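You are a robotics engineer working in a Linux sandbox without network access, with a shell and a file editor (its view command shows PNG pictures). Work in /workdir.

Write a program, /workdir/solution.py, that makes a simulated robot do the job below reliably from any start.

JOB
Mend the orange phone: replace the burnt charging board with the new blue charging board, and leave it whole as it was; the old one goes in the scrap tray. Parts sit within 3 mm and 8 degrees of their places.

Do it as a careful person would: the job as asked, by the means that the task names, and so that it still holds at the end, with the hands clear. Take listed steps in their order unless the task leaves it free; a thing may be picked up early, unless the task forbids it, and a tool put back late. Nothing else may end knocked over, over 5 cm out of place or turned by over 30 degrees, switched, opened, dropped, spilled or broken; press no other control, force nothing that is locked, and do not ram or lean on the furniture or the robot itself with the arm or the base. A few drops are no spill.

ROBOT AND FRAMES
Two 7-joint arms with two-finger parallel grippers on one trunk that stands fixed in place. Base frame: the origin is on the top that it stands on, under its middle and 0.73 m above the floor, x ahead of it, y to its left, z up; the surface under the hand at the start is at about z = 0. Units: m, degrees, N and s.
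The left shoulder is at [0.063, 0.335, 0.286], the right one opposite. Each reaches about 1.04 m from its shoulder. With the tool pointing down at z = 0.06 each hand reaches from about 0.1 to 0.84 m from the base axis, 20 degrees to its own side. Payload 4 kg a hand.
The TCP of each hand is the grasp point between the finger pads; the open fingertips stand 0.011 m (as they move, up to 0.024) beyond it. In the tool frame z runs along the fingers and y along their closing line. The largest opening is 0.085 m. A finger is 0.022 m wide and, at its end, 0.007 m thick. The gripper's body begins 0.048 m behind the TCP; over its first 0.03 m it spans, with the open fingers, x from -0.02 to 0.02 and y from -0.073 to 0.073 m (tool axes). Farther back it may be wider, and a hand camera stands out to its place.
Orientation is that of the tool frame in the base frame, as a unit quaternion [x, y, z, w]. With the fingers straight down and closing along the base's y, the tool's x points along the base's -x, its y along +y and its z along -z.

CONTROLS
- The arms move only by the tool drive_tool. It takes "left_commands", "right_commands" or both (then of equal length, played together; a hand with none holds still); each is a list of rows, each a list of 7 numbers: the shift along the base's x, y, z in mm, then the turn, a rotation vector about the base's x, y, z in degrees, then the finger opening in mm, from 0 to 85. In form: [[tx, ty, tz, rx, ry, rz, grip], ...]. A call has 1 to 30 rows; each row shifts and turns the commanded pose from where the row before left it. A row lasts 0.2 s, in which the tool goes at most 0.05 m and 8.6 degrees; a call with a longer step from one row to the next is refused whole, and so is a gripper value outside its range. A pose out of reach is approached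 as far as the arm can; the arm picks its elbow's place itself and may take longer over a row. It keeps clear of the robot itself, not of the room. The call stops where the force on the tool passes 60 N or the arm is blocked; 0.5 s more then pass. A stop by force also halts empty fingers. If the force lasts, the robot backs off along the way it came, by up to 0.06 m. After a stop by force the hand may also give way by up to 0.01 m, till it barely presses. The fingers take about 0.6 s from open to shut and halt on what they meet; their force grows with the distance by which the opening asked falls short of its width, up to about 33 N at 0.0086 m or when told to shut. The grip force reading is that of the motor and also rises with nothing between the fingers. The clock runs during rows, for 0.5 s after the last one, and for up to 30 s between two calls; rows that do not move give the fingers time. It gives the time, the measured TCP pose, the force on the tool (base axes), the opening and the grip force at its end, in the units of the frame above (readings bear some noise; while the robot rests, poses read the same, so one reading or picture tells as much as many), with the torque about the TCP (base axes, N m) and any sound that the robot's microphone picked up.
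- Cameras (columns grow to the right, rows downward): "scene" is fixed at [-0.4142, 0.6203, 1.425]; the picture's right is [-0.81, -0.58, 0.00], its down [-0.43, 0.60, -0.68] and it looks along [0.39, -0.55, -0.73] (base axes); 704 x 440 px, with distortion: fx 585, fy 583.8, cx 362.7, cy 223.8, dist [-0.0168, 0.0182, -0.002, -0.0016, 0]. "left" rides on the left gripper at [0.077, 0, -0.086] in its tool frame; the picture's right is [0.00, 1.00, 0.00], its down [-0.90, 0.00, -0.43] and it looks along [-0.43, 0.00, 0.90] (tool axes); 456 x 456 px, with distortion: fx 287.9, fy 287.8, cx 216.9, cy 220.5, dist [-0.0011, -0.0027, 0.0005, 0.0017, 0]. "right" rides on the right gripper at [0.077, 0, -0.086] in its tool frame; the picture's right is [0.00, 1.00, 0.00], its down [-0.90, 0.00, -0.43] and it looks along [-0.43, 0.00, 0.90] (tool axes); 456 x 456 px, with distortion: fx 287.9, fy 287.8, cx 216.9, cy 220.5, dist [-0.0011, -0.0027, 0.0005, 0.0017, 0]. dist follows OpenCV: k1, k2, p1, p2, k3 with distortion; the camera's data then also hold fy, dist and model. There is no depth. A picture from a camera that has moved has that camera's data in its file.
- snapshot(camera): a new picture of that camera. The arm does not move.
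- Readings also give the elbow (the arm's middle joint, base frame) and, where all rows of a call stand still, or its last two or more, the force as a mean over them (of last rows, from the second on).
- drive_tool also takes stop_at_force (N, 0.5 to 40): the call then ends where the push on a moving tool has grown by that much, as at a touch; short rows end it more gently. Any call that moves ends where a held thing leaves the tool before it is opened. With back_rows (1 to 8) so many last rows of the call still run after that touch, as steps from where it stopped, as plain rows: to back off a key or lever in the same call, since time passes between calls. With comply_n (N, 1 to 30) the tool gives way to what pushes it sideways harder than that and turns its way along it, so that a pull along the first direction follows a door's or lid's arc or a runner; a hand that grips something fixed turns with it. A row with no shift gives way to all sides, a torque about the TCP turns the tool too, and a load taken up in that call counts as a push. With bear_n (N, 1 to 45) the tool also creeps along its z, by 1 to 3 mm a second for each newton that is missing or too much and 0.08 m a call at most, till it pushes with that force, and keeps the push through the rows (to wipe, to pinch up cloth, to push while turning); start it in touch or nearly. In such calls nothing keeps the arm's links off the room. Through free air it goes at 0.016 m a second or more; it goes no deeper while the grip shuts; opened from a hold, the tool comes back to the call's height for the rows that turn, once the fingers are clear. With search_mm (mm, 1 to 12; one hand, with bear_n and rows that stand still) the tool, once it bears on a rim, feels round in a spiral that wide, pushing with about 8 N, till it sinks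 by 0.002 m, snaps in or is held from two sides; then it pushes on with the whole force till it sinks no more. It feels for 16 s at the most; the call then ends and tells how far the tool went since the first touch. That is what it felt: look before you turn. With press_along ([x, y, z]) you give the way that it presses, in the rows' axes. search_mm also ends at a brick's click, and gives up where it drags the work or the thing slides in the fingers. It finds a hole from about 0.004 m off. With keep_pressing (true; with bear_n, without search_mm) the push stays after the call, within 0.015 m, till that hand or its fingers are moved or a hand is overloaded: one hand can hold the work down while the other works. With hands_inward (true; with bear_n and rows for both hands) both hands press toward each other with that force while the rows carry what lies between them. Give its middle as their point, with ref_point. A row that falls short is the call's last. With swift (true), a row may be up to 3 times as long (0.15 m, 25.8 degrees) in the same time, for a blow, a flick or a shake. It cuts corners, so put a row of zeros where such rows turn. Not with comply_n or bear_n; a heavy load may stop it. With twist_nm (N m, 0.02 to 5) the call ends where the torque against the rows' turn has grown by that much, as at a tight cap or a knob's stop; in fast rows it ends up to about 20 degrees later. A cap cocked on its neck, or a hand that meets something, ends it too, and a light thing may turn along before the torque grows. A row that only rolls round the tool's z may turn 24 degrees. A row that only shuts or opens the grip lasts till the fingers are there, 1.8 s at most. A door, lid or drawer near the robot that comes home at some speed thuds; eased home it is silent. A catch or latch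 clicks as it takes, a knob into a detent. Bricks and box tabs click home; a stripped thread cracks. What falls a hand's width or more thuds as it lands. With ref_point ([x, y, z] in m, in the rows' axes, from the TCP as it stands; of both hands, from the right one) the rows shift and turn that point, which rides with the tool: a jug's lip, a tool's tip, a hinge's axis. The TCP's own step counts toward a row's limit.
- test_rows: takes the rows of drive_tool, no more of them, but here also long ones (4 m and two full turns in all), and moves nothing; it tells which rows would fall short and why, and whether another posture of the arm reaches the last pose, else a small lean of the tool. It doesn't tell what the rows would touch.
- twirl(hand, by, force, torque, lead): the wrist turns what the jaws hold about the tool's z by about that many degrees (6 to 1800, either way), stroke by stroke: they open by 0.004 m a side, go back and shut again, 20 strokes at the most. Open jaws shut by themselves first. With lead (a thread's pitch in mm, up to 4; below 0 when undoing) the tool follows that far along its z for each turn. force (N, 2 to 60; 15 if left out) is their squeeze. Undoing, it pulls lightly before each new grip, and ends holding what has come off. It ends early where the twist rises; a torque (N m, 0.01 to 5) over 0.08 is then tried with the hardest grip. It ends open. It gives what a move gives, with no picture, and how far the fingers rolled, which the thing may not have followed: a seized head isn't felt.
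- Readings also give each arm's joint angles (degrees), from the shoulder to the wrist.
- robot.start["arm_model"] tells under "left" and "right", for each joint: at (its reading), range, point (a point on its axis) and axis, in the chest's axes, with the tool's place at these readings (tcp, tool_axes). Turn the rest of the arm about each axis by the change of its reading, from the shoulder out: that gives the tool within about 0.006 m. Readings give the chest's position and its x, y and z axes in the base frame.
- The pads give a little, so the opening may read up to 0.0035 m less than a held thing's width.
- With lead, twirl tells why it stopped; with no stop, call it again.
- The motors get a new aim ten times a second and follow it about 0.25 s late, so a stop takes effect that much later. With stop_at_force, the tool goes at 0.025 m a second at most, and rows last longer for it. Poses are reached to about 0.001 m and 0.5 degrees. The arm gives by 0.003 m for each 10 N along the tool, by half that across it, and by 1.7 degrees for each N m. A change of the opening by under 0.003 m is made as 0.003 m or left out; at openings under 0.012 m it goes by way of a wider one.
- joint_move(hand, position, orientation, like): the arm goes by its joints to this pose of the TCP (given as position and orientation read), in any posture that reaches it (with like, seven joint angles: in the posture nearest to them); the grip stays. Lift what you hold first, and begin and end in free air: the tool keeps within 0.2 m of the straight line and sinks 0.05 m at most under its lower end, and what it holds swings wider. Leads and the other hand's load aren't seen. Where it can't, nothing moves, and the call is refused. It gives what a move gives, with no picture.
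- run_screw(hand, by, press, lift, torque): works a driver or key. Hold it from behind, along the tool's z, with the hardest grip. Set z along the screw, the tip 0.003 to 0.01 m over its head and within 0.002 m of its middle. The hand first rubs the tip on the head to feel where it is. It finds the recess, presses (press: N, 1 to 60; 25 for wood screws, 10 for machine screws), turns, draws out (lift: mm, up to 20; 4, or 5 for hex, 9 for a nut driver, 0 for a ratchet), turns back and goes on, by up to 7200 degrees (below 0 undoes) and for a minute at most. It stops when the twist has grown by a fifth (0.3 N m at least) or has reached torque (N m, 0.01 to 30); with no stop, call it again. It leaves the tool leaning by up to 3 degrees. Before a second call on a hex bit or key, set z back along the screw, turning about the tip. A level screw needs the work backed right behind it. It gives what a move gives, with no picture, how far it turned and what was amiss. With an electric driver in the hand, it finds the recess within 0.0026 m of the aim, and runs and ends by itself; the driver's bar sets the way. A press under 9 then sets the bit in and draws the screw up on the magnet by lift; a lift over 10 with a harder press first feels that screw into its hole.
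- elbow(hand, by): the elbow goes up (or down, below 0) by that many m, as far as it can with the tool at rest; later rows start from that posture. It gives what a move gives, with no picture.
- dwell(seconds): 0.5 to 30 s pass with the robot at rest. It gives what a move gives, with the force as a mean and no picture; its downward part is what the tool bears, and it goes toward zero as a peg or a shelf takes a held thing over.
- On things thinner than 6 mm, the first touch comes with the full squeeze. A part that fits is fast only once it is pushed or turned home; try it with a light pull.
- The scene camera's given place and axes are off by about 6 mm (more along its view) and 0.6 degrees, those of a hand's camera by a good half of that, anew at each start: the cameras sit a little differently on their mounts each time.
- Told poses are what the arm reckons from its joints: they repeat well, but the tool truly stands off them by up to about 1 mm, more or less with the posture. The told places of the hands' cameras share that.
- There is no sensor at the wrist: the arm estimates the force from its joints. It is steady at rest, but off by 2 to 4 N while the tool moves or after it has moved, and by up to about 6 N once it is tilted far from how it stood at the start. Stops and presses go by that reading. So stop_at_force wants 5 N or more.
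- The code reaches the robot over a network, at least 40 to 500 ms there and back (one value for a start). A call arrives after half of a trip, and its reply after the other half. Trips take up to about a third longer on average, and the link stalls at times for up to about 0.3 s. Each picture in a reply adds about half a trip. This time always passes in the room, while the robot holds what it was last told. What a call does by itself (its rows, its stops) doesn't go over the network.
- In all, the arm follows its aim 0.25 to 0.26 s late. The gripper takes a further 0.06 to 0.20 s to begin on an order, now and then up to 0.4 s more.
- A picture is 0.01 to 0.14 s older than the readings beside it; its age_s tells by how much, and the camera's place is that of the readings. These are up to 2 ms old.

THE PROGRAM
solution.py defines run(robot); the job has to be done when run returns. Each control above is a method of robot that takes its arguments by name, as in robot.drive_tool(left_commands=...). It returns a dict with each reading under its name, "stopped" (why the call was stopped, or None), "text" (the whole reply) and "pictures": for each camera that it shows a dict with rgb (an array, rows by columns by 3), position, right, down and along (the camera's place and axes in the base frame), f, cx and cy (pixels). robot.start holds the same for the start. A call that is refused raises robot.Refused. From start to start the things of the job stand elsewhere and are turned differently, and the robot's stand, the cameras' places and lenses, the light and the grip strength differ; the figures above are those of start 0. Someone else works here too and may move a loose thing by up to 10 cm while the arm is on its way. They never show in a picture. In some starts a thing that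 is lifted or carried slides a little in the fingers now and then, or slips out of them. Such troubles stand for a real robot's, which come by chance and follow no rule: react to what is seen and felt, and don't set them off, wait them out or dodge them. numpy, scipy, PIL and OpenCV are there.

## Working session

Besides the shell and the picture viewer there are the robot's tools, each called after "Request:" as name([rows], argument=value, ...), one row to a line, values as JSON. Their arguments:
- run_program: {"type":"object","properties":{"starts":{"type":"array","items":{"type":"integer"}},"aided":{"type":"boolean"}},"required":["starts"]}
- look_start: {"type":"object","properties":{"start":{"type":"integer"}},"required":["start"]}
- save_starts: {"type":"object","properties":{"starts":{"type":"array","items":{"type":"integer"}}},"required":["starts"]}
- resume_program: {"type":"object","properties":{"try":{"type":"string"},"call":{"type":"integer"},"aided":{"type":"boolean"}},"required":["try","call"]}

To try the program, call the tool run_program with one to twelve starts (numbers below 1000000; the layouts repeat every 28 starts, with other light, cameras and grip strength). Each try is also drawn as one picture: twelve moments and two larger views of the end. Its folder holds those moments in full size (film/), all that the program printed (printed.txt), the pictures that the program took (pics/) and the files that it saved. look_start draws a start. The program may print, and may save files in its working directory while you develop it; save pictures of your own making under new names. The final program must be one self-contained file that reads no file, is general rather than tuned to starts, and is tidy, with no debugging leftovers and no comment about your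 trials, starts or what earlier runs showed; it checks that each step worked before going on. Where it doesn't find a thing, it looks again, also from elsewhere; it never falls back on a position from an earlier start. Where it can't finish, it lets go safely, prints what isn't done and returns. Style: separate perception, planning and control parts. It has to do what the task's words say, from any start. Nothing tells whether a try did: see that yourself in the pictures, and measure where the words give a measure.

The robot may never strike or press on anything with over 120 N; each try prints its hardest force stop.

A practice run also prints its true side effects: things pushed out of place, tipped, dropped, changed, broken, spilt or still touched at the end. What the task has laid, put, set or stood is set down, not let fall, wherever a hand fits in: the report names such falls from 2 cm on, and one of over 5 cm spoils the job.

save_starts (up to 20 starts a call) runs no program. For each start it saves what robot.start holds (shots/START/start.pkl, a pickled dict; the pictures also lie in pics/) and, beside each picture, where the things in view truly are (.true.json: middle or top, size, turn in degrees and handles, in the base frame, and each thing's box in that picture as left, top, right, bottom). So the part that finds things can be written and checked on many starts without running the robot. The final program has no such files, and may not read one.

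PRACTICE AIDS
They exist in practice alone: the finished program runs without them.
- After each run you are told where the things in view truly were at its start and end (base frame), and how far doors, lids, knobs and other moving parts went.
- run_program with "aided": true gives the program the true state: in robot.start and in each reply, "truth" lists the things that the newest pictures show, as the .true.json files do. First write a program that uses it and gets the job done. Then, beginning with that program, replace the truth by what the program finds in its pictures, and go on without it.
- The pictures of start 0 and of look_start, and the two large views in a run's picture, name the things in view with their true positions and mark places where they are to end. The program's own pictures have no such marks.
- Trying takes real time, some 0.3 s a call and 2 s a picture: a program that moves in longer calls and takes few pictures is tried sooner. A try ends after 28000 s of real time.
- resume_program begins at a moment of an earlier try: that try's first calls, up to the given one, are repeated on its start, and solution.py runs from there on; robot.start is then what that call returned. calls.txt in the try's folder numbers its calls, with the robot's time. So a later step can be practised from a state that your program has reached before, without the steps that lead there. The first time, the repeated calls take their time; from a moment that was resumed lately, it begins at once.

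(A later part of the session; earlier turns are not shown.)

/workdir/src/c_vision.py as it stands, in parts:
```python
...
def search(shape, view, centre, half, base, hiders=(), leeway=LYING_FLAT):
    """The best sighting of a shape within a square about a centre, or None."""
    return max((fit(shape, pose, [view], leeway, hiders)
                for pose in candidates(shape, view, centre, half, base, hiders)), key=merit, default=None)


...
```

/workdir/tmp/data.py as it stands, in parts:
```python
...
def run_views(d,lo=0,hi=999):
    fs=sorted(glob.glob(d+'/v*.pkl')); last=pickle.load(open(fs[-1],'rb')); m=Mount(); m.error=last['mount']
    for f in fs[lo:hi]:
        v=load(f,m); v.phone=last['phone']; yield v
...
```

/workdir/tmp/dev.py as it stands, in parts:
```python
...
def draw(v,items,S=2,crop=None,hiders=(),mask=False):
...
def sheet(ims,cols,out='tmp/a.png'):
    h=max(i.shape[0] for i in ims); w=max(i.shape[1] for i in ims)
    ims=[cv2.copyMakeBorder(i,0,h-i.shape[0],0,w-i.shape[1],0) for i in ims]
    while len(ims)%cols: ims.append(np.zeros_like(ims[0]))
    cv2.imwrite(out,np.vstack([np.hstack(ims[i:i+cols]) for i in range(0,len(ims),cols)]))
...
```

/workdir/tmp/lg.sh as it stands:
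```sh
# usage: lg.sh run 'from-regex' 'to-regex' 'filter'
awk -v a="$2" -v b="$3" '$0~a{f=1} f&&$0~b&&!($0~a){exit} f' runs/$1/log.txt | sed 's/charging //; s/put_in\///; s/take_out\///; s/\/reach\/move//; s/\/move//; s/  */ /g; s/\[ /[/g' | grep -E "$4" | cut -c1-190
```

Request:
run_program(starts=[29,30,32,33,34,36,37,38,39,41,42,43], aided=true)

```text
start 29: the program ran to its end; ended at 188 s after 96 calls; force stops 0; side effects: none; picture: runs/020_start29/film.png
truly, at the start (base frame, m): new blue charging board middle [0.186, -0.177, 0.018], turned -81.0 degrees; orange back cover middle [0.195, -0.275, 0.034], turned -90.0 degrees; scrap top [0.265, -0.065, 0.004], turned -90.0 degrees; leaflet middle [0.442, -0.155, 0.133], turned -86.0 degrees; leaflet middle [0.464, -0.73, 0.133], turned -90.0 degrees; green round cell middle [0.242, -0.54, 0.037], turned -90.0 degrees; green round cell middle [0.242, -0.584, 0.037], turned -90.0 degrees; scrap tray middle [0.265, -0.065, 0.009], turned -90.0 degrees; green round cell middle [0.242, -0.496, 0.037], turned -90.0 degrees; brass nozzle middle [0.42, 0.13, 0.019], turned -90.0 degrees; green round cell middle [0.198, -0.54, 0.037], turned -90.0 degrees; green round cell middle [0.198, -0.584, 0.037], turned -90.0 degrees; green round cell middle [0.198, -0.496, 0.037], turned -90.0 degrees; steel barrel middle [0.24, 0.085, 0.037], turned -90.0 degrees; knurled ring nut middle [0.33, 0.145, 0.014], turned -90.0 degrees; wooden cell block middle [0.22, -0.54, 0.008], turned -90.0 degrees
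truly, at the end (base frame, m): thick battery pack middle [0.116, -0.176, 0.005], turned -90.0 degrees; speaker module middle [0.164, -0.275, 0.032], turned -90.0 degrees; orange back cover middle [0.143, -0.092, 0.008], turned -90.0 degrees; burnt charging board middle [0.147, -0.275, 0.03], turned -90.0 degrees; scrap top [0.265, -0.065, 0.004], turned -90.0 degrees; scrap tray middle [0.265, -0.065, 0.009], turned -90.0 degrees; leaflet middle [0.442, -0.155, 0.133], turned -86.0 degrees; yellow cell spacer middle [0.065, -0.48, 0.011], turned -90.0 degrees; green round cell middle [0.198, -0.496, 0.037], turned -90.0 degrees; green round cell middle [0.242, -0.496, 0.037], turned -90.0 degrees; green round cell middle [0.242, -0.584, 0.037], turned -90.0 degrees; green round cell middle [0.198, -0.584, 0.037], turned -90.0 degrees; leaflet middle [0.464, -0.73, 0.133], turned -90.0 degrees; green round cell middle [0.242, -0.54, 0.037], turned -90.0 degrees; green round cell middle [0.198, -0.54, 0.037], turned -90.0 degrees; wooden cell block middle [0.22, -0.54, 0.008], turned -90.0 degrees
Trying again: the battery is not properly in the fingers.
Trying again: the battery is not properly in the fingers.
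Trying again: the battery is not properly in the fingers.
Trying again: the battery is not properly in the fingers.
Trying again: the battery is not properly in the fingers.
Stopped: the battery is not properly in the fingers. Not done: take out the battery; take out the speaker module; put the burnt charging board in the tray; put in the new charging board; put in the speaker module; put in the battery; put in the back cover.

start 30: the program ran to its end; ended at 398 s after 208 calls; force stops 0; side effects: none; picture: runs/020_start30/film.png
truly, at the start (base frame, m): new blue charging board middle [0.182, -0.155, 0.018], turned -76.0 degrees; orange back cover middle [0.195, -0.275, 0.034], turned -90.0 degrees; scrap top [0.265, -0.065, 0.004], turned -90.0 degrees; leaflet middle [0.464, -0.73, 0.133], turned -90.0 degrees; leaflet middle [0.468, -0.149, 0.133], turned -81.0 degrees; green round cell middle [0.242, -0.54, 0.037], turned -90.0 degrees; green round cell middle [0.242, -0.584, 0.037], turned -90.0 degrees; green round cell middle [0.242, -0.496, 0.037], turned -90.0 degrees; wooden cell block middle [0.22, -0.54, 0.008], turned -90.0 degrees; green round cell middle [0.198, -0.496, 0.037], turned -90.0 degrees; brass nozzle middle [0.42, 0.13, 0.019], turned -90.0 degrees; scrap tray middle [0.265, -0.065, 0.009], turned -90.0 degrees; knurled ring nut middle [0.33, 0.145, 0.014], turned -90.0 degrees; perforated heat guard middle [0.42, 0.215, 0.016], turned -90.0 degrees; steel barrel middle [0.24, 0.085, 0.037], turned -90.0 degrees
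truly, at the end (base frame, m): orange back cover middle [0.195, -0.275, 0.034], turned -90.0 degrees; burnt charging board middle [0.266, -0.064, 0.008], turned -90.0 degrees; scrap top [0.265, -0.065, 0.004], turned -90.0 degrees; white rest block middle [0.182, -0.155, 0.007], turned -76.0 degrees; green round cell middle [0.198, -0.496, 0.037], turned -90.0 degrees; green round cell middle [0.242, -0.496, 0.037], turned -90.0 degrees; scrap tray middle [0.265, -0.065, 0.009], turned -90.0 degrees; yellow cell spacer middle [0.065, -0.48, 0.011], turned -90.0 degrees; green round cell middle [0.198, -0.54, 0.037], turned -90.0 degrees; green round cell middle [0.242, -0.54, 0.037], turned -90.0 degrees; leaflet middle [0.468, -0.149, 0.133], turned -81.0 degrees; wooden cell block middle [0.22, -0.54, 0.008], turned -90.0 degrees; green round cell middle [0.198, -0.584, 0.037], turned -90.0 degrees; green round cell middle [0.242, -0.584, 0.037], turned -90.0 degrees; leaflet middle [0.464, -0.73, 0.133], turned -90.0 degrees; black bottom cap middle [0.065, -0.595, 0.009], turned -90.0 degrees
The phone is mended.

start 32: the program ran to its end; ended at 382 s after 207 calls; force stops 0; side effects: none; picture: runs/020_start32/film.png
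truly, at the start (base frame, m): new blue charging board middle [0.209, -0.174, 0.018], turned -115.0 degrees; orange back cover middle [0.195, -0.275, 0.034], turned -90.0 degrees; scrap top [0.265, -0.065, 0.004], turned -90.0 degrees; leaflet middle [0.478, -0.131, 0.133], turned -107.0 degrees; green round cell middle [0.242, -0.496, 0.037], turned -90.0 degrees; green round cell middle [0.242, -0.54, 0.037], turned -90.0 degrees; green round cell middle [0.242, -0.584, 0.037], turned -90.0 degrees; green round cell middle [0.198, -0.496, 0.037], turned -90.0 degrees; leaflet middle [0.464, -0.73, 0.133], turned -90.0 degrees; green round cell middle [0.198, -0.54, 0.037], turned -90.0 degrees; wooden cell block middle [0.22, -0.54, 0.008], turned -90.0 degrees; green round cell middle [0.198, -0.584, 0.037], turned -90.0 degrees; brass nozzle middle [0.42, 0.13, 0.019], turned -90.0 degrees; knurled ring nut middle [0.33, 0.145, 0.014], turned -90.0 degrees; steel barrel middle [0.24, 0.085, 0.037], turned -90.0 degrees; scrap tray middle [0.265, -0.065, 0.009], turned -90.0 degrees
truly, at the end (base frame, m): orange back cover middle [0.195, -0.275, 0.034], turned -90.0 degrees; white rest block middle [0.209, -0.174, 0.007], turned -115.0 degrees; green round cell middle [0.198, -0.496, 0.037], turned -90.0 degrees; green round cell middle [0.242, -0.496, 0.037], turned -90.0 degrees; scrap tray middle [0.265, -0.065, 0.009], turned -90.0 degrees; yellow cell spacer middle [0.065, -0.48, 0.011], turned -90.0 degrees; green round cell middle [0.198, -0.54, 0.037], turned -90.0 degrees; green round cell middle [0.242, -0.54, 0.037], turned -90.0 degrees; wooden cell block middle [0.22, -0.54, 0.008], turned -90.0 degrees; leaflet middle [0.478, -0.131, 0.133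], turned -107.0 degrees; green round cell middle [0.198, -0.584, 0.037], turned -90.0 degrees; green round cell middle [0.242, -0.584, 0.037], turned -90.0 degrees; leaflet middle [0.464, -0.73, 0.133], turned -90.0 degrees; black bottom cap middle [0.065, -0.595, 0.009], turned -90.0 degrees; steel barrel middle [0.24, 0.085, 0.037], turned -90.0 degrees
The phone is mended.

start 33: the program ran to its end; ended at 362 s after 207 calls; force stops 0; side effects: none; picture: runs/020_start33/film.png
truly, at the start (base frame, m): new blue charging board middle [0.268, -0.135, 0.018], turned -120.0 degrees; orange back cover middle [0.195, -0.275, 0.034], turned -90.0 degrees; scrap top [0.134, -0.166, 0.004], turned 104.0 degrees; leaflet middle [0.464, -0.73, 0.133], turned -90.0 degrees; leaflet middle [0.492, -0.142, 0.133], turned -90.0 degrees; green round cell middle [0.242, -0.584, 0.037], turned -90.0 degrees; green round cell middle [0.242, -0.54, 0.037], turned -90.0 degrees; green round cell middle [0.242, -0.496, 0.037], turned -90.0 degrees; green round cell middle [0.198, -0.584, 0.037], turned -90.0 degrees; green round cell middle [0.198, -0.54, 0.037], turned -90.0 degrees; wooden cell block middle [0.22, -0.54, 0.008], turned -90.0 degrees; green round cell middle [0.198, -0.496, 0.037], turned -90.0 degrees; white rest block middle [0.268, -0.135, 0.007], turned -120.0 degrees; brass nozzle middle [0.42, 0.13, 0.019], turned -90.0 degrees; knurled ring nut middle [0.33, 0.145, 0.014], turned -90.0 degrees
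truly, at the end (base frame, m): orange back cover middle [0.195, -0.275, 0.034], turned -90.0 degrees; burnt charging board middle [0.134, -0.166, 0.008], turned -90.0 degrees; scrap top [0.134, -0.166, 0.004], turned 104.0 degrees; scrap tray middle [0.134, -0.166, 0.009], turned 104.0 degrees; white rest block middle [0.268, -0.135, 0.007], turned -120.0 degrees; green round cell middle [0.198, -0.496, 0.037], turned -90.0 degrees; green round cell middle [0.242, -0.496, 0.037], turned -90.0 degrees; yellow cell spacer middle [0.065, -0.48, 0.011], turned -90.0 degrees; green round cell middle [0.198, -0.54, 0.037], turned -90.0 degrees; green round cell middle [0.242, -0.54, 0.037], turned -90.0 degrees; wooden cell block middle [0.22, -0.54, 0.008], turned -90.0 degrees; leaflet middle [0.492, -0.142, 0.133], turned -90.0 degrees; green round cell middle [0.198, -0.584, 0.037], turned -90.0 degrees; green round cell middle [0.242, -0.584, 0.037], turned -90.0 degrees; leaflet middle [0.464, -0.73, 0.133], turned -90.0 degrees; black bottom cap middle [0.065, -0.595, 0.009], turned -90.0 degrees
The phone is mended.

start 34: the program ran to its end; ended at 430 s after 209 calls; force stops 0; side effects: none; picture: runs/020_start34/film.png
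truly, at the start (base frame, m): new blue charging board middle [0.196, -0.171, 0.018], turned -89.0 degrees; orange back cover middle [0.195, -0.275, 0.034], turned -90.0 degrees; scrap top [0.265, -0.065, 0.004], turned -90.0 degrees; leaflet middle [0.492, -0.131, 0.133], turned -98.0 degrees; scrap tray middle [0.265, -0.065, 0.009], turned -90.0 degrees; leaflet middle [0.464, -0.73, 0.133], turned -90.0 degrees; steel barrel middle [0.24, 0.085, 0.037], turned -90.0 degrees; brass nozzle middle [0.42, 0.13, 0.019], turned -90.0 degrees; knurled ring nut middle [0.33, 0.145, 0.014], turned -90.0 degrees; white rest block middle [0.196, -0.171, 0.007], turned -89.0 degrees; mica sleeve middle [0.24, 0.155, 0.025], turned -90.0 degrees; perforated heat guard middle [0.42, 0.215, 0.016], turned -90.0 degrees; green round cell middle [0.242, -0.584, 0.037], turned -90.0 degrees; green round cell middle [0.242, -0.54, 0.037], turned -90.0 degrees; green round cell middle [0.242, -0.496, 0.037], turned -90.0 degrees; green round cell middle [0.198, -0.54, 0.037], turned -90.0 degrees
truly, at the end (base frame, m): orange back cover middle [0.195, -0.275, 0.034], turned -90.0 degrees; burnt charging board middle [0.266, -0.065, 0.008], turned -90.0 degrees; white rest block middle [0.196, -0.171, 0.007], turned -89.0 degrees; green round cell middle [0.198, -0.496, 0.037], turned -90.0 degrees; green round cell middle [0.242, -0.496, 0.037], turned -90.0 degrees; scrap tray middle [0.265, -0.065, 0.009], turned -90.0 degrees; yellow cell spacer middle [0.065, -0.48, 0.011], turned -90.0 degrees; green round cell middle [0.198, -0.54, 0.037], turned -90.0 degrees; green round cell middle [0.242, -0.54, 0.037], turned -90.0 degrees; wooden cell block middle [0.22, -0.54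, 0.008], turned -90.0 degrees; leaflet middle [0.492, -0.131, 0.133], turned -98.0 degrees; green round cell middle [0.198, -0.584, 0.037], turned -90.0 degrees; green round cell middle [0.242, -0.584, 0.037], turned -90.0 degrees; leaflet middle [0.464, -0.73, 0.133], turned -90.0 degrees; black bottom cap middle [0.065, -0.595, 0.009], turned -90.0 degrees
The phone is mended.

start 36: the program ran to its end; ended at 383 s after 209 calls; force stops 0; side effects: none; picture: runs/020_start36/film.png
truly, at the start (base frame, m): new blue charging board middle [0.24, -0.167, 0.018], turned -77.0 degrees; orange back cover middle [0.195, -0.275, 0.034], turned -90.0 degrees; scrap top [0.265, -0.065, 0.004], turned -90.0 degrees; leaflet middle [0.524, -0.142, 0.133], turned -85.0 degrees; leaflet middle [0.464, -0.73, 0.133], turned -90.0 degrees; scrap tray middle [0.265, -0.065, 0.009], turned -90.0 degrees; steel barrel middle [0.24, 0.085, 0.037], turned -90.0 degrees; brass nozzle middle [0.42, 0.13, 0.019], turned -90.0 degrees; knurled ring nut middle [0.33, 0.145, 0.014], turned -90.0 degrees; white rest block middle [0.24, -0.167, 0.007], turned -77.0 degrees; mica sleeve middle [0.24, 0.155, 0.025], turned -90.0 degrees; green round cell middle [0.242, -0.584, 0.037], turned -90.0 degrees; green round cell middle [0.242, -0.54, 0.037], turned -90.0 degrees; green round cell middle [0.242, -0.496, 0.037], turned -90.0 degrees; perforated heat guard middle [0.42, 0.215, 0.016], turned -90.0 degrees; green round cell middle [0.198, -0.584, 0.037], turned -90.0 degrees
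truly, at the end (base frame, m): orange back cover middle [0.195, -0.275, 0.034], turned -90.0 degrees; burnt charging board middle [0.266, -0.065, 0.008], turned -90.0 degrees; scrap top [0.265, -0.065, 0.004], turned -90.0 degrees; white rest block middle [0.24, -0.167, 0.007], turned -77.0 degrees; green round cell middle [0.198, -0.496, 0.037], turned -90.0 degrees; green round cell middle [0.242, -0.496, 0.037], turned -90.0 degrees; scrap tray middle [0.265, -0.065, 0.009], turned -90.0 degrees; yellow cell spacer middle [0.065, -0.48, 0.011], turned -90.0 degrees; green round cell middle [0.198, -0.54, 0.037], turned -90.0 degrees; green round cell middle [0.242, -0.54, 0.037], turned -90.0 degrees; wooden cell block middle [0.22, -0.54, 0.008], turned -90.0 degrees; green round cell middle [0.198, -0.584, 0.037], turned -90.0 degrees; green round cell middle [0.242, -0.584, 0.037], turned -90.0 degrees; leaflet middle [0.524, -0.142, 0.133], turned -85.0 degrees; leaflet middle [0.464, -0.73, 0.133], turned -90.0 degrees; black bottom cap middle [0.065, -0.595, 0.009], turned -90.0 degrees
The phone is mended.

start 37: the program ran to its end; ended at 365 s after 208 calls; force stops 0; side effects: none; picture: runs/020_start37/film.png
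truly, at the start (base frame, m): new blue charging board middle [0.238, -0.174, 0.018], turned -98.0 degrees; orange back cover middle [0.195, -0.275, 0.034], turned -90.0 degrees; scrap top [0.265, -0.065, 0.004], turned -90.0 degrees; leaflet middle [0.464, -0.73, 0.133], turned -90.0 degrees; leaflet middle [0.471, -0.15, 0.133], turned -84.0 degrees; steel barrel middle [0.24, 0.085, 0.037], turned -90.0 degrees; brass nozzle middle [0.42, 0.13, 0.019], turned -90.0 degrees; scrap tray middle [0.265, -0.065, 0.009], turned -90.0 degrees; knurled ring nut middle [0.33, 0.145, 0.014], turned -90.0 degrees; green round cell middle [0.242, -0.584, 0.037], turned -90.0 degrees; mica sleeve middle [0.24, 0.155, 0.025], turned -90.0 degrees; green round cell middle [0.242, -0.54, 0.037], turned -90.0 degrees; perforated heat guard middle [0.42, 0.215, 0.016], turned -90.0 degrees; green round cell middle [0.242, -0.496, 0.037], turned -90.0 degrees; white rest block middle [0.238, -0.174, 0.007], turned -98.0 degrees; green round cell middle [0.198, -0.584, 0.037], turned -90.0 degrees
truly, at the end (base frame, m): orange back cover middle [0.195, -0.275, 0.034], turned -90.0 degrees; white rest block middle [0.238, -0.174, 0.007], turned -98.0 degrees; green round cell middle [0.198, -0.496, 0.037], turned -90.0 degrees; green round cell middle [0.242, -0.496, 0.037], turned -90.0 degrees; yellow cell spacer middle [0.065, -0.48, 0.011], turned -90.0 degrees; green round cell middle [0.198, -0.54, 0.037], turned -90.0 degrees; green round cell middle [0.242, -0.54, 0.037], turned -90.0 degrees; leaflet middle [0.471, -0.15, 0.133], turned -84.0 degrees; wooden cell block middle [0.22, -0.54, 0.008], turned -90.0 degrees; green round cell middle [0.198, -0.584, 0.037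], turned -90.0 degrees; green round cell middle [0.242, -0.584, 0.037], turned -90.0 degrees; leaflet middle [0.464, -0.73, 0.133], turned -90.0 degrees; black bottom cap middle [0.065, -0.595, 0.009], turned -90.0 degrees
The phone is mended.

start 38: the program ran to its end; ended at 362 s after 209 calls; force stops 0; side effects: none; picture: runs/020_start38/film.png
truly, at the start (base frame, m): new blue charging board middle [0.263, -0.179, 0.018], turned -93.0 degrees; orange back cover middle [0.195, -0.275, 0.034], turned -90.0 degrees; scrap top [0.265, -0.065, 0.004], turned -90.0 degrees; leaflet middle [0.483, -0.136, 0.133], turned -100.0 degrees; leaflet middle [0.464, -0.73, 0.133], turned -90.0 degrees; green round cell middle [0.242, -0.584, 0.037], turned -90.0 degrees; green round cell middle [0.242, -0.54, 0.037], turned -90.0 degrees; brass nozzle middle [0.42, 0.13, 0.019], turned -90.0 degrees; green round cell middle [0.242, -0.496, 0.037], turned -90.0 degrees; green round cell middle [0.198, -0.584, 0.037], turned -90.0 degrees; green round cell middle [0.198, -0.54, 0.037], turned -90.0 degrees; wooden cell block middle [0.22, -0.54, 0.008], turned -90.0 degrees; green round cell middle [0.198, -0.496, 0.037], turned -90.0 degrees; knurled ring nut middle [0.33, 0.145, 0.014], turned -90.0 degrees; perforated heat guard middle [0.42, 0.215, 0.016], turned -90.0 degrees; scrap tray middle [0.265, -0.065, 0.009], turned -90.0 degrees
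truly, at the end (base frame, m): orange back cover middle [0.195, -0.275, 0.034], turned -90.0 degrees; white rest block middle [0.263, -0.179, 0.007], turned -93.0 degrees; green round cell middle [0.198, -0.496, 0.037], turned -90.0 degrees; green round cell middle [0.242, -0.496, 0.037], turned -90.0 degrees; yellow cell spacer middle [0.065, -0.48, 0.011], turned -90.0 degrees; green round cell middle [0.198, -0.54, 0.037], turned -90.0 degrees; green round cell middle [0.242, -0.54, 0.037], turned -90.0 degrees; wooden cell block middle [0.22, -0.54, 0.008], turned -90.0 degrees; leaflet middle [0.483, -0.136, 0.133], turned -100.0 degrees; green round cell middle [0.198, -0.584, 0.037], turned -90.0 degrees; green round cell middle [0.242, -0.584, 0.037], turned -90.0 degrees; leaflet middle [0.464, -0.73, 0.133], turned -90.0 degrees; black bottom cap middle [0.065, -0.595, 0.009], turned -90.0 degrees
The phone is mended.

start 39: the program ran to its end; ended at 455 s after 208 calls; force stops 0; side effects: none; picture: runs/020_start39/film.png
truly, at the start (base frame, m): new blue charging board middle [0.19, -0.172, 0.018], turned -92.0 degrees; orange back cover middle [0.195, -0.275, 0.034], turned -90.0 degrees; scrap top [0.265, -0.065, 0.004], turned -90.0 degrees; leaflet middle [0.516, -0.161, 0.133], turned -86.0 degrees; scrap tray middle [0.265, -0.065, 0.009], turned -90.0 degrees; steel barrel middle [0.24, 0.085, 0.037], turned -90.0 degrees; brass nozzle middle [0.42, 0.13, 0.019], turned -90.0 degrees; knurled ring nut middle [0.33, 0.145, 0.014], turned -90.0 degrees; mica sleeve middle [0.24, 0.155, 0.025], turned -90.0 degrees; green round cell middle [0.242, -0.496, 0.037], turned -90.0 degrees; green round cell middle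 [0.242, -0.54, 0.037], turned -90.0 degrees; green round cell middle [0.242, -0.584, 0.037], turned -90.0 degrees; perforated heat guard middle [0.42, 0.215, 0.016], turned -90.0 degrees; green round cell middle [0.198, -0.496, 0.037], turned -90.0 degrees; green round cell middle [0.198, -0.54, 0.037], turned -90.0 degrees; white rest block middle [0.19, -0.172, 0.007], turned -92.0 degrees
truly, at the end (base frame, m): orange back cover middle [0.195, -0.275, 0.034], turned -90.0 degrees; burnt charging board middle [0.264, -0.065, 0.008], turned -90.0 degrees; scrap top [0.265, -0.065, 0.004], turned -90.0 degrees; white rest block middle [0.19, -0.172, 0.007], turned -92.0 degrees; green round cell middle [0.198, -0.496, 0.037], turned -90.0 degrees; green round cell middle [0.242, -0.496, 0.037], turned -90.0 degrees; scrap tray middle [0.265, -0.065, 0.009], turned -90.0 degrees; yellow cell spacer middle [0.065, -0.48, 0.011], turned -90.0 degrees; green round cell middle [0.198, -0.54, 0.037], turned -90.0 degrees; green round cell middle [0.242, -0.54, 0.037], turned -90.0 degrees; wooden cell block middle [0.22, -0.54, 0.008], turned -90.0 degrees; green round cell middle [0.198, -0.584, 0.037], turned -90.0 degrees; green round cell middle [0.242, -0.584, 0.037], turned -90.0 degrees; leaflet middle [0.516, -0.161, 0.133], turned -86.0 degrees; leaflet middle [0.464, -0.73, 0.133], turned -90.0 degrees; black bottom cap middle [0.065, -0.595, 0.009], turned -90.0 degrees
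The phone is mended.

start 41: the program ran to its end; ended at 409 s after 208 calls; force stops 0; side effects: none; picture: runs/020_start41/film.png
truly, at the start (base frame, m): new blue charging board middle [0.202, -0.174, 0.018], turned -91.0 degrees; orange back cover middle [0.195, -0.275, 0.034], turned -90.0 degrees; scrap top [0.265, -0.065, 0.004], turned -90.0 degrees; leaflet middle [0.488, -0.14, 0.133], turned -74.0 degrees; scrap tray middle [0.265, -0.065, 0.009], turned -90.0 degrees; steel barrel middle [0.24, 0.085, 0.037], turned -90.0 degrees; brass nozzle middle [0.42, 0.13, 0.019], turned -90.0 degrees; knurled ring nut middle [0.33, 0.145, 0.014], turned -90.0 degrees; mica sleeve middle [0.24, 0.155, 0.025], turned -90.0 degrees; perforated heat guard middle [0.42, 0.215, 0.016], turned -90.0 degrees; white rest block middle [0.202, -0.174, 0.007], turned -91.0 degrees; green round cell middle [0.242, -0.496, 0.037], turned -90.0 degrees; orange insulating ring middle [0.33, 0.225, 0.004], turned -90.0 degrees; green round cell middle [0.242, -0.54, 0.037], turned -90.0 degrees; green round cell middle [0.242, -0.584, 0.037], turned -90.0 degrees; green round cell middle [0.198, -0.496, 0.037], turned -90.0 degrees
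truly, at the end (base frame, m): orange back cover middle [0.195, -0.275, 0.034], turned -90.0 degrees; burnt charging board middle [0.266, -0.066, 0.008], turned -90.0 degrees; scrap top [0.265, -0.065, 0.004], turned -90.0 degrees; white rest block middle [0.202, -0.174, 0.007], turned -91.0 degrees; green round cell middle [0.198, -0.496, 0.037], turned -90.0 degrees; green round cell middle [0.242, -0.496, 0.037], turned -90.0 degrees; scrap tray middle [0.265, -0.065, 0.009], turned -90.0 degrees; yellow cell spacer middle [0.065, -0.48, 0.011], turned -90.0 degrees; green round cell middle [0.198, -0.54, 0.037], turned -90.0 degrees; green round cell middle [0.242, -0.54, 0.037], turned -90.0 degrees; wooden cell block middle [0.22, -0.54, 0.008], turned -90.0 degrees; leaflet middle [0.488, -0.14, 0.133], turned -74.0 degrees; green round cell middle [0.198, -0.584, 0.037], turned -90.0 degrees; green round cell middle [0.242, -0.584, 0.037], turned -90.0 degrees; leaflet middle [0.464, -0.73, 0.133], turned -90.0 degrees; black bottom cap middle [0.065, -0.595, 0.009], turned -90.0 degrees
The phone is mended.

start 42: the program ran to its end; ended at 398 s after 208 calls; force stops 0; side effects: none; picture: runs/020_start42/film.png
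truly, at the start (base frame, m): new blue charging board middle [0.279, -0.171, 0.018], turned -103.0 degrees; orange back cover middle [0.195, -0.275, 0.034], turned -90.0 degrees; scrap top [0.265, -0.065, 0.004], turned -90.0 degrees; leaflet middle [0.475, -0.164, 0.133], turned -86.0 degrees; leaflet middle [0.464, -0.73, 0.133], turned -90.0 degrees; green round cell middle [0.242, -0.54, 0.037], turned -90.0 degrees; green round cell middle [0.242, -0.584, 0.037], turned -90.0 degrees; green round cell middle [0.242, -0.496, 0.037], turned -90.0 degrees; brass nozzle middle [0.42, 0.13, 0.019], turned -90.0 degrees; green round cell middle [0.198, -0.496, 0.037], turned -90.0 degrees; wooden cell block middle [0.22, -0.54, 0.008], turned -90.0 degrees; perforated heat guard middle [0.42, 0.215, 0.016], turned -90.0 degrees; knurled ring nut middle [0.33, 0.145, 0.014], turned -90.0 degrees; scrap tray middle [0.265, -0.065, 0.009], turned -90.0 degrees; steel barrel middle [0.24, 0.085, 0.037], turned -90.0 degrees; white rest block middle [0.279, -0.171, 0.007], turned -103.0 degrees
truly, at the end (base frame, m): orange back cover middle [0.195, -0.275, 0.034], turned -90.0 degrees; burnt charging board middle [0.267, -0.067, 0.008], turned -90.0 degrees; scrap top [0.265, -0.065, 0.004], turned -90.0 degrees; white rest block middle [0.279, -0.171, 0.007], turned -103.0 degrees; green round cell middle [0.198, -0.496, 0.037], turned -90.0 degrees; green round cell middle [0.242, -0.496, 0.037], turned -90.0 degrees; scrap tray middle [0.265, -0.065, 0.009], turned -90.0 degrees; yellow cell spacer middle [0.065, -0.48, 0.011], turned -90.0 degrees; green round cell middle [0.198, -0.54, 0.037], turned -90.0 degrees; green round cell middle [0.242, -0.54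, 0.037], turned -90.0 degrees; leaflet middle [0.475, -0.164, 0.133], turned -86.0 degrees; wooden cell block middle [0.22, -0.54, 0.008], turned -90.0 degrees; green round cell middle [0.198, -0.584, 0.037], turned -90.0 degrees; green round cell middle [0.242, -0.584, 0.037], turned -90.0 degrees; leaflet middle [0.464, -0.73, 0.133], turned -90.0 degrees; black bottom cap middle [0.065, -0.595, 0.009], turned -90.0 degrees
The phone is mended.

start 43: the program ran to its end; ended at 167 s after 71 calls; force stops 0; side effects: none; picture: runs/020_start43/film.png
truly, at the start (base frame, m): new blue charging board middle [0.242, -0.174, 0.018], turned -95.0 degrees; orange back cover middle [0.195, -0.275, 0.034], turned -90.0 degrees; scrap top [0.113, -0.168, 0.004], turned 4.0 degrees; leaflet middle [0.428, -0.127, 0.133], turned -84.0 degrees; green round cell middle [0.242, -0.496, 0.037], turned -90.0 degrees; green round cell middle [0.242, -0.54, 0.037], turned -90.0 degrees; green round cell middle [0.242, -0.584, 0.037], turned -90.0 degrees; green round cell middle [0.198, -0.496, 0.037], turned -90.0 degrees; leaflet middle [0.464, -0.73, 0.133], turned -90.0 degrees; green round cell middle [0.198, -0.54, 0.037], turned -90.0 degrees; green round cell middle [0.198, -0.584, 0.037], turned -90.0 degrees; wooden cell block middle [0.22, -0.54, 0.008], turned -90.0 degrees; perforated heat guard middle [0.42, 0.215, 0.016], turned -90.0 degrees; knurled ring nut middle [0.33, 0.145, 0.014], turned -90.0 degrees; steel barrel middle [0.24, 0.085, 0.037], turned -90.0 degrees; leaflet middle [0.584, 0.34, 0.133], turned -90.0 degrees
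truly, at the end (base frame, m): new blue charging board middle [0.242, -0.174, 0.018], turned -95.0 degrees; thick battery pack middle [0.126, -0.074, 0.005], turned -150.0 degrees; speaker module middle [0.164, -0.275, 0.032], turned -90.0 degrees; orange back cover middle [0.24, -0.084, 0.008], turned -90.0 degrees; burnt charging board middle [0.147, -0.275, 0.03], turned -90.0 degrees; scrap top [0.113, -0.168, 0.004], turned 4.0 degrees; scrap tray middle [0.113, -0.168, 0.009], turned 4.0 degrees; white rest block middle [0.242, -0.174, 0.007], turned -95.0 degrees; leaflet middle [0.428, -0.127, 0.133], turned -84.0 degrees; steel barrel middle [0.24, 0.085, 0.037], turned -90.0 degrees; green round cell middle [0.242, -0.584, 0.037], turned -90.0 degrees; green round cell middle [0.198, -0.584, 0.037], turned -90.0 degrees; leaflet middle [0.464, -0.73, 0.133], turned -90.0 degrees; green round cell middle [0.242, -0.54, 0.037], turned -90.0 degrees; green round cell middle [0.198, -0.54, 0.037], turned -90.0 degrees; green round cell middle [0.198, -0.496, 0.037], turned -90.0 degrees
Stopped: there is no room on the mat for the speaker module. Not done: take out the speaker module; put the burnt charging board in the tray; put in the new charging board; put in the speaker module; put in the battery; put in the back cover.
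```

```bash
cd /workdir; sh tmp/lg.sh 020_start29 "STEP take_out batt" "STEP xx" "." | head -70
```

```text
STEP take_out battery
 42 t82 find_room/survey p[194.6 -150. 249.2] h0.0 F[0.5 1.5 -0.3] o85.1 
 VIEW 14 call 43 find_room/survey/look_at_mat
 merit 0.98 1.00 search_view
 >> search_view ('scrap tray', ([265.91, -64.29, -0.99, 89.95, 0.01, 0. ]))
 merit 0.98 1.00 search_view
 >> search_view ('new board', ([187.14, -175.98, 16.83, 9.03, -0.01, 0.74]))
 >> free_spot ('battery', ([255.32, -172.15, -0.93, 0.02, 0. , 0. ]))
 44 t89 fetch/locate/inspect p[209.8 -238.2 99.8] h0.0 F[0.4 0.9 1. ] o67.3 
 VIEW 15 call 45 fetch/locate/inspect
 46 t91 fetch/locate/inspect p[209.6 -273.3 74.7] h-0.5 F[0.5 0.8 0.4] o67.3 
 VIEW 16 call 47 fetch/locate/inspect
 merit 0.96 1.00 inspect
 >> inspect ('battery', ([210.35, -274.21, 26.68, 0. , 0.07, -0. ]), 'seat', ([0.02, -0.07, 0.22, -0.02, 0.05, -0.01]))
 48 t93 fetch/pick/descend p[209.8 -273.3 67.3] h0.0 F[1.2 0.4 0.8] o52.1 
 49 t94 fetch/pick/descend p[209.9 -273.8 63.1] h0.0 F[1. 0. 0.1] o52.1 
 50 t96 fetch/pick/lower p[209.9 -273.9 52.5] h0.0 F[1.7 -0.6 -0.5] o52.1 
 51 t98 fetch/pick/set_fingers p[210. -273.9 52.8] h0.0 F[1.7 -0.7 -0.4] o41.9 
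 52 t100 fetch/pick/lift p[209.8 -274. 72.3] h0.0 F[0.7 0.5 -1.7] o41.9 
 VIEW 17 call 53 measure_hold
 >> measure_hold ('battery', ([0.42, 0.07, 0.07, 0.07, -0.01, -0.02]))
 54 t102 set_down/carry p[240.3 -203.7 72.4] h-0.1 F[0.6 0. 0. ] o0.0 stopped in row 6 (left hand): the held thing left the tool; the commanded pose is now the measured one 
 !! FAIL take_out the battery is not properly in the fingers
 55 t103 find_room/survey/rise p[240.4 -204.1 75.7] h-0.1 F[0.6 1. -0.1] o0.0 
 56 t106 find_room/survey p[195.6 -150.5 249.8] h0.0 F[1.2 0.6 0.4] o85.1 
 VIEW 18 call 57 find_room/survey/look_at_mat
 merit 0.99 1.00 search_view
 >> search_view ('scrap tray', ([265.78, -63.89, -0.95, 89.81, 0.01, -0. ]))
 merit 0.99 1.00 search_view
 >> search_view ('new board', ([187.13, -175.67, 16.65, 9.27, 0.04, 0.8 ]))
 >> free_spot ('battery', ([117.32, -175.15, -0.93, 0.02, 0. , 0. ]))
 58 t114 fetch/locate/inspect p[241.4 -169.3 100.2] h-0.1 F[0. 0.7 -0.8] o67.3 
 VIEW 19 call 59 fetch/locate/inspect
 merit 0.99 1.00 search_view
 >> search_view ('battery', ([260.28, -210.69, 5.85, -28.32, -5.4 , -9.32]))
 60 t116 fetch/locate/inspect p[260.6 -211.6 74.8] h-28.2 F[1.1 0.3 -0.2] o67.3 
 VIEW 20 call 61 fetch/locate/inspect
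 merit 0.97 1.00 inspect
 >> inspect ('battery', ([259.83, -211.02, 5.26, -28.2 , -5.2 , -10.22]), 'seat', ([49.54, 63.11, -21.2 , -28.22, -5.22, -10.22]))
 62 t119 fetch/pick/descend p[260.7 -206.7 46.8] h-28.0 F[1.4 1.8 1. ] o52.5 
 63 t120 fetch/pick/descend p[259.9 -205.3 40.4] h-28.4 F[1.1 1.5 1.1] o52.5 
 64 t122 fetch/pick/lower p[260.1 -205.6 30.9] h-28.4 F[1.1 1.2 -0.1] o52.5 
 65 t124 fetch/pick/set_fingers p[260.2 -205.6 31. ] h-28.4 F[1. 1.4 0. ] o41.9 
 66 t128 fetch/pick/lift p[259.6 -205.3 78.4] h-28.4 F[0.9 1.5 -1. ] o41.9 
 VIEW 21 call 67 measure_hold
 >> measure_hold ('battery', ([-0.03, 0.11, -0.02, 0.09, -0.4 , 0.2 ]))
 68 t130 set_down/carry p[214.6 -196.3 77.4] h-19.1 F[0.3 1.1 -0.7] o0.0 stopped in row 4 (left hand): the held thing left the tool; the commanded pose is now the measured one 
 !! FAIL take_out the battery is not properly in the fingers
 69 t132 find_room/survey p[195.9 -150.2 249.8] h0.2 F[0.8 0.2 -0.4] o85.1 
 VIEW 22 call 70 find_room/survey/look_at_mat
 merit 0.97 1.00 search_view
 >> search_view ('scrap tray', ([266.12, -63.98, -0.99, 90.06, 0.01, 0. ]))
 merit 0.99 1.00 search_view
 >> search_view ('new board', ([187.08, -175.9 , 17.26, 8.21, 0.67, 0.87]))
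 >> free_spot ('battery', ([117.32, -175.15, -0.93, 0.02, 0. , 0. ]))
 71 t140 fetch/locate/inspect p[215.1 -164.7 99.8] h-18.6 F[1.1 0.4 -1.1] o67.3 
 VIEW 23 call 72 fetch/locate/inspect
 merit 0.98 1.00 search_view
 >> search_view ('battery', ([235.27, -204.44, 4.01, -17.91, -1.49, -11.66]))
 73 t142 fetch/locate/inspect p[235.7 -204.2 75. ] h-17.7 F[2.4 0.7 0.2] o67.3 
 VIEW 24 call 74 fetch/locate/inspect
 merit 0.99 1.00 inspect
 >> inspect ('battery', ([235.61, -204.44, 4.89, -17.68, -2.15, -12.26]), 'seat', ([25.31, 69.7 , -21.58, -17.7 , -2.17, -12.26]))
 75 t145 fetch/pick/descend p[236.9 -198.3 46. ] h-17.6 F[1.5 0.3 -0.7] o52.5 
 76 t147 fetch/pick/descend p[236.3 -199. 39.7] h-17.6 F[1.4 0.6 0.4] o52.5 
 77 t149 fetch/pick/lower p[236.3 -198.6 30. ] h-17.6 F[1.1 0.6 0.7] o52.5 
 78 t150 fetch/pick/set_fingers p[236.4 -199. 30.1] h-17.6 F[1.4 0.9 0.5] o41.9 
 79 t153 fetch/pick/lift p[236.3 -198.8 62.5] h-17.6 F[1.4 1.3 -0.9] o19.5 stopped in row 12 (left hand): the held thing left the tool; the commanded pose is now the measured one 
 !! FAIL take_out the battery is not properly in the fingers
 80 t155 put_aside/lift p[236.9 -198.7 77.3] h-17.6 F[1.6 1.3 -0.4] o0.0 
```

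View /workdir/runs/020_start29/film.png

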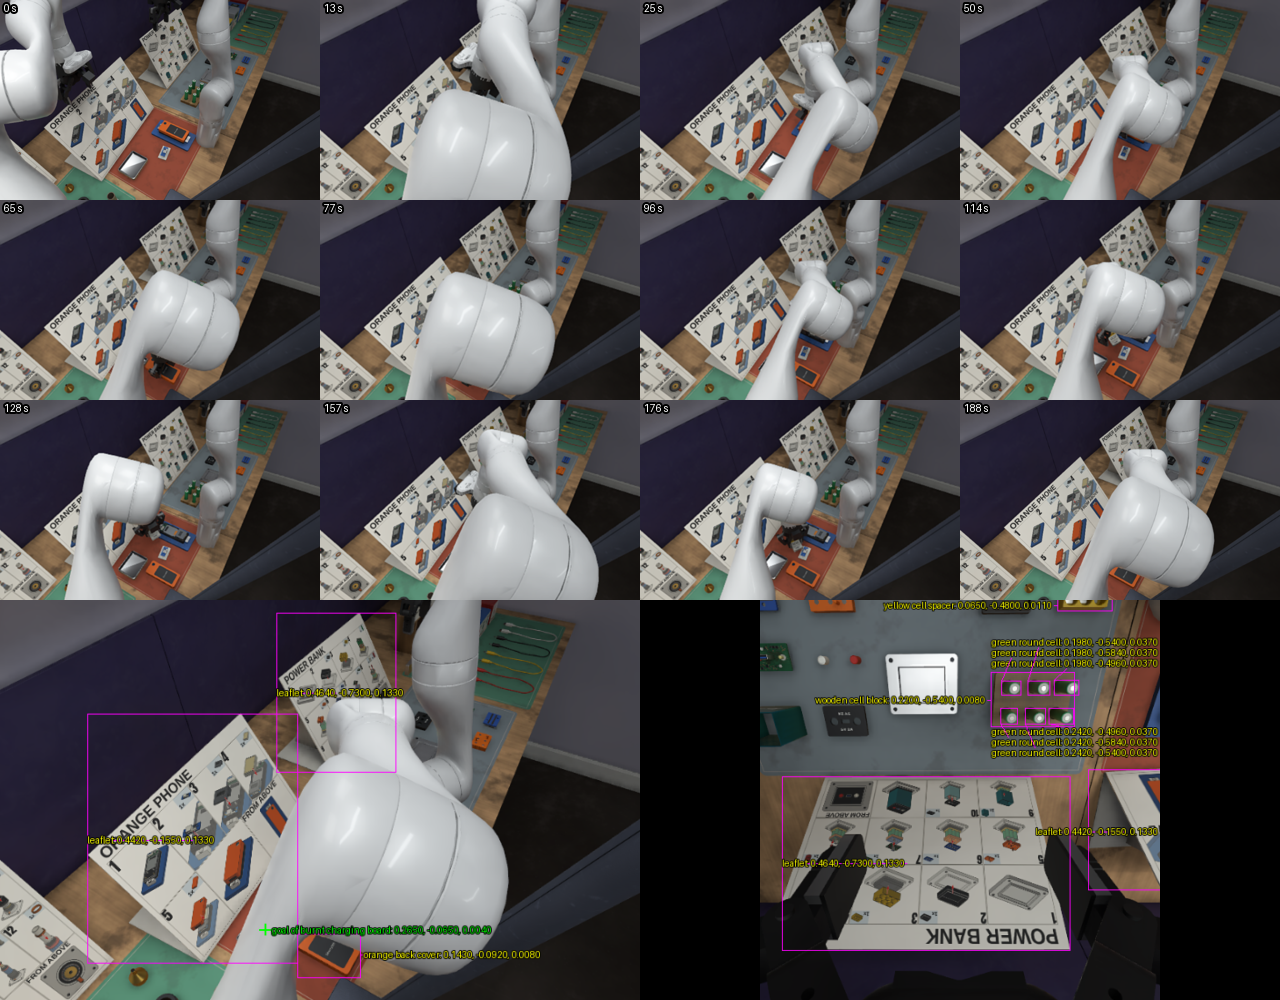

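```bash
cd /workdir && sh tmp/lg.sh 020_start29 "STEP take_out batt" "STEP xx" "set_fingers|lift|carry|lower|FAIL|inspect \(|measure_hold \(" | tail -32; python - <<'EOF'
import pickle,glob
for d in sorted(glob.glob('runs/020_*')):
    t=open(d+'/log.txt').read()
    import re
    print(d, [(m.group(1),m.group(2)) for m in re.finditer(r"measure_hold \('(\w+)[^']*', \(\[([^\]]*)\]",t) if abs(float(m.group(2).split(',')[2]))>1.2], t.count('left the tool'))
EOF
```

```text
 >> inspect ('battery', ([210.35, -274.21, 26.68, 0. , 0.07, -0. ]), 'seat', ([0.02, -0.07, 0.22, -0.02, 0.05, -0.01]))
 50 t96 fetch/pick/lower p[209.9 -273.9 52.5] h0.0 F[1.7 -0.6 -0.5] o52.1 
 51 t98 fetch/pick/set_fingers p[210. -273.9 52.8] h0.0 F[1.7 -0.7 -0.4] o41.9 
 52 t100 fetch/pick/lift p[209.8 -274. 72.3] h0.0 F[0.7 0.5 -1.7] o41.9 
 >> measure_hold ('battery', ([0.42, 0.07, 0.07, 0.07, -0.01, -0.02]))
 54 t102 set_down/carry p[240.3 -203.7 72.4] h-0.1 F[0.6 0. 0. ] o0.0 stopped in row 6 (left hand): the held thing left the tool; the commanded pose is now the measured one 
 !! FAIL take_out the battery is not properly in the fingers
 >> inspect ('battery', ([259.83, -211.02, 5.26, -28.2 , -5.2 , -10.22]), 'seat', ([49.54, 63.11, -21.2 , -28.22, -5.22, -10.22]))
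 64 t122 fetch/pick/lower p[260.1 -205.6 30.9] h-28.4 F[1.1 1.2 -0.1] o52.5 
 65 t124 fetch/pick/set_fingers p[260.2 -205.6 31. ] h-28.4 F[1. 1.4 0. ] o41.9 
 66 t128 fetch/pick/lift p[259.6 -205.3 78.4] h-28.4 F[0.9 1.5 -1. ] o41.9 
 >> measure_hold ('battery', ([-0.03, 0.11, -0.02, 0.09, -0.4 , 0.2 ]))
 68 t130 set_down/carry p[214.6 -196.3 77.4] h-19.1 F[0.3 1.1 -0.7] o0.0 stopped in row 4 (left hand): the held thing left the tool; the commanded pose is now the measured one 
 !! FAIL take_out the battery is not properly in the fingers
 >> inspect ('battery', ([235.61, -204.44, 4.89, -17.68, -2.15, -12.26]), 'seat', ([25.31, 69.7 , -21.58, -17.7 , -2.17, -12.26]))
 77 t149 fetch/pick/lower p[236.3 -198.6 30. ] h-17.6 F[1.1 0.6 0.7] o52.5 
 78 t150 fetch/pick/set_fingers p[236.4 -199. 30.1] h-17.6 F[1.4 0.9 0.5] o41.9 
 79 t153 fetch/pick/lift p[236.3 -198.8 62.5] h-17.6 F[1.4 1.3 -0.9] o19.5 stopped in row 12 (left hand): the held thing left the tool; the commanded pose is now the measured one 
 !! FAIL take_out the battery is not properly in the fingers
 80 t155 put_aside/lift p[236.9 -198.7 77.3] h-17.6 F[1.6 1.3 -0.4] o0.0 
 !! FAIL put_aside the battery is not properly in the fingers
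 >> inspect ('battery', ([237.52, -190.86, 1.66, -34.96, 3.45, -3.01]), 'seat', ([27.24, 83.27, -24.81, -34.98, 3.42, -3. ]))
 89 t174 fetch/pick/lower p[239.2 -190.6 28.1] h-34.7 F[0.6 1. 0.8] o52.5 
 90 t176 fetch/pick/set_fingers p[239.2 -190.6 28.2] h-34.8 F[0.6 0.9 0.9] o41.9 
 91 t180 fetch/pick/lift p[239.5 -191.4 76.4] h-34.7 F[1.2 1.2 -1.1] o41.9 
 >> measure_hold ('battery', ([0.3 , 0.09, -0.38, -0.05, -0.47, -0.06]))
 93 t183 set_down/carry p[117.1 -175.9 73.3] h0.0 F[0.7 0. -0.3] o41.9 
 94 t184 set_down/lower p[116.9 -175.7 65.2] h0.0 F[1. 0.4 1.5] o15.8 stopped in row 6 (left hand): the held thing left the tool; the commanded pose is now the measured one 
 !! FAIL take_out the battery is not properly in the fingers
 95 t186 put_aside/lift p[116.9 -175.6 72.2] h0.0 F[0.9 0.4 0. ] o0.0 
 !! FAIL put_aside the battery is not properly in the fingers
runs/020_start29 [('back', ' 0.11,  0.07, -4.43,  0.  , -0.1 , -0.09')] 4
runs/020_start30 [('back', '-0.42, -0.03,  1.39, -0.17, -0.24,  0.09')] 0
runs/020_start32 [('new', ' 0.06,  0.01,  2.43,  0.  ,  0.02, -2.85'), ('speaker', ' 0.1 , -0.12,  1.59, -0.01,  0.13,  0.04')] 0
runs/020_start33 [] 0
runs/020_start34 [] 0
runs/020_start36 [('back', ' 0.83, -0.07, -3.77,  0.06, -0.19, -0.06'), ('speaker', ' 0.66, -0.08, -3.88,  0.08, -0.84, -0.13')] 0
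runs/020_start37 [] 0
runs/020_start38 [] 0
runs/020_start39 [] 0
runs/020_start41 [('back', '-0.56,  0.15, -5.2 , -0.22, -0.39, -0.12')] 0
runs/020_start42 [('back', ' 0.22,  0.02,  1.27, -0.08, -0.09, -0.15'), ('speaker', '-0.21,  0.1 , -5.33, -0.4 , -0.38,  0.07')] 0
runs/020_start43 [] 0
```

```bash
cd /workdir && cat > tmp/slides.py <<'EOF'
import glob,re,sys
for d in sorted(glob.glob(sys.argv[1])):
    out=[]; z0=None; tb=0
    for l in open(d+'/log.txt'):
        if l.startswith('STEP'): step=l.split()[1][:4]+' '+(l.split()[2] if len(l.split())>2 else '')
        m=re.search(r"measure_phone \(\(\[([^\]]*)\]",l)
        if m: tb=float(m.group(1).split(',')[2])
        m=re.search(r" t(\d+) (\S+) p\[([^\]]*)\].* o([\d.]+)",l)
        if not m: continue
        z=float(m.group(3).split()[2]); tag=m.group(2)
        if tag.endswith('pick/set_fingers'): z0=z; t0=int(m.group(1))
        if 'left the tool' in l: out.append(f"{step}:DROP@{int(m.group(1))-t0}s")
        if 'release/set_fingers' in tag:
            dz={'take back':-26,'take battery':-27.4,'take speaker':-26,'scra burnt':-22.3,'put_ new':12,'put_ speaker':26,'put_ battery':27.4,'put_ back':26}[step]
            out.append(f"{step.split()[1][:4]}:{zl-z0-dz:4.1f}")
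        zl=z
    print(d[5:].ljust(12),*out)
EOF
python tmp/slides.py 'runs/020_*'; python tmp/slides.py 'runs/017_*'
```

```text
020_start29  back: 5.2 take battery:DROP@4s take battery:DROP@6s take battery:DROP@3s take battery:DROP@8s
020_start30  back:-0.3 batt:-0.1 spea:-0.0 burn:-0.3 new: 1.6 spea: 1.4 batt: 0.0 back: 1.4
020_start32  back:-0.2 batt:-0.0 spea: 0.0 burn:-0.5 new: 2.0 spea: 1.0 batt: 0.7 back: 1.7
020_start33  back:-0.3 batt: 0.1 spea:-0.1 burn: 0.1 new: 1.7 spea: 1.4 batt: 0.5 back: 1.3
020_start34  back:-0.5 batt:-0.5 spea: 0.0 burn:-0.5 new: 2.0 spea: 1.3 batt: 0.5 back: 1.7
020_start36  back: 4.9 batt:-0.2 spea: 0.0 burn:-0.4 new: 1.7 spea: 6.2 batt: 0.1 back: 1.0
020_start37  back:-0.0 batt:-0.2 spea: 0.1 burn:-0.3 new: 0.8 spea: 1.4 batt: 0.5 back: 1.0
020_start38  back:-0.3 batt:-0.2 spea: 0.0 burn:-1.3 new: 1.4 spea: 1.3 batt: 0.5 back: 1.3
020_start39  back:-0.3 batt:-0.2 spea: 0.2 burn:-0.1 new: 1.2 spea: 1.1 batt: 0.3 back: 1.2
020_start41  back: 6.0 batt:-0.1 spea: 0.3 burn: 0.6 new: 1.7 spea: 1.6 batt: 0.2 back: 1.1
020_start42  back:-0.0 batt:-0.3 spea: 5.4 burn: 0.3 new: 1.1 spea: 1.1 batt: 0.0 back: 1.5
020_start43  back: 0.0 batt:-0.1
017_start0   back: 0.1 batt:-0.3 spea: 0.1 burn: 0.2 new: 0.5 spea: 1.6 batt: 0.3 back: 1.3
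017_start12  back:-0.1 batt: 0.1 spea: 0.0 burn: 0.2 new:-26.4 new:14.3 spea: 1.5 batt: 0.3 back: 1.5
017_start3   back: 0.0 batt: 0.2 spea: 0.0 burn: 0.3 new:-26.3 new:-12.3 new:-12.5 new:14.3 spea: 1.2 batt: 0.5 back: 1.5
017_start7   back: 6.6 back:26.2 batt: 0.1 spea: 0.3 burn: 0.2 new: 1.4 spea: 3.5 batt: 0.1 back: 1.1
```

```bash
cd /workdir && grep -n "VIEW\|free_spot\|STEP" runs/020_start43/log.txt | tail -14; cat > tmp/s.py <<'EOF'
exec(open('tmp/data.py').read())
vs=[v for v in run_views('runs/020_start43') if 'survey' in v.d['tag']]
sheet([draw(v,[],S=1.3) for v in (vs[0],vs[2],vs[3],vs[4])],2)
EOF
python tmp/s.py
```

```text
73:  VIEW 14 call 45 take_out/fetch/locate/inspect
75:  VIEW 15 call 47 take_out/fetch/locate/inspect
83:  VIEW 16 call 53 take_out/measure_hold
91:  VIEW 17 call 60 take_out/locate/inspect
93:  VIEW 18 call 62 take_out/locate/inspect
96:STEP take_out speaker module
98:  VIEW 19 call 64 take_out/find_room/survey/look_at_mat
103:  >> free_spot ('speaker module', None)
105:  VIEW 20 call 66 take_out/find_room/survey/look_at_mat
110:  >> free_spot ('speaker module', None)
112:  VIEW 21 call 68 take_out/find_room/survey/look_at_mat
117:  >> free_spot ('speaker module', None)
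119:  VIEW 22 call 70 take_out/find_room/survey/look_at_mat
124:  >> free_spot ('speaker module', None)
```

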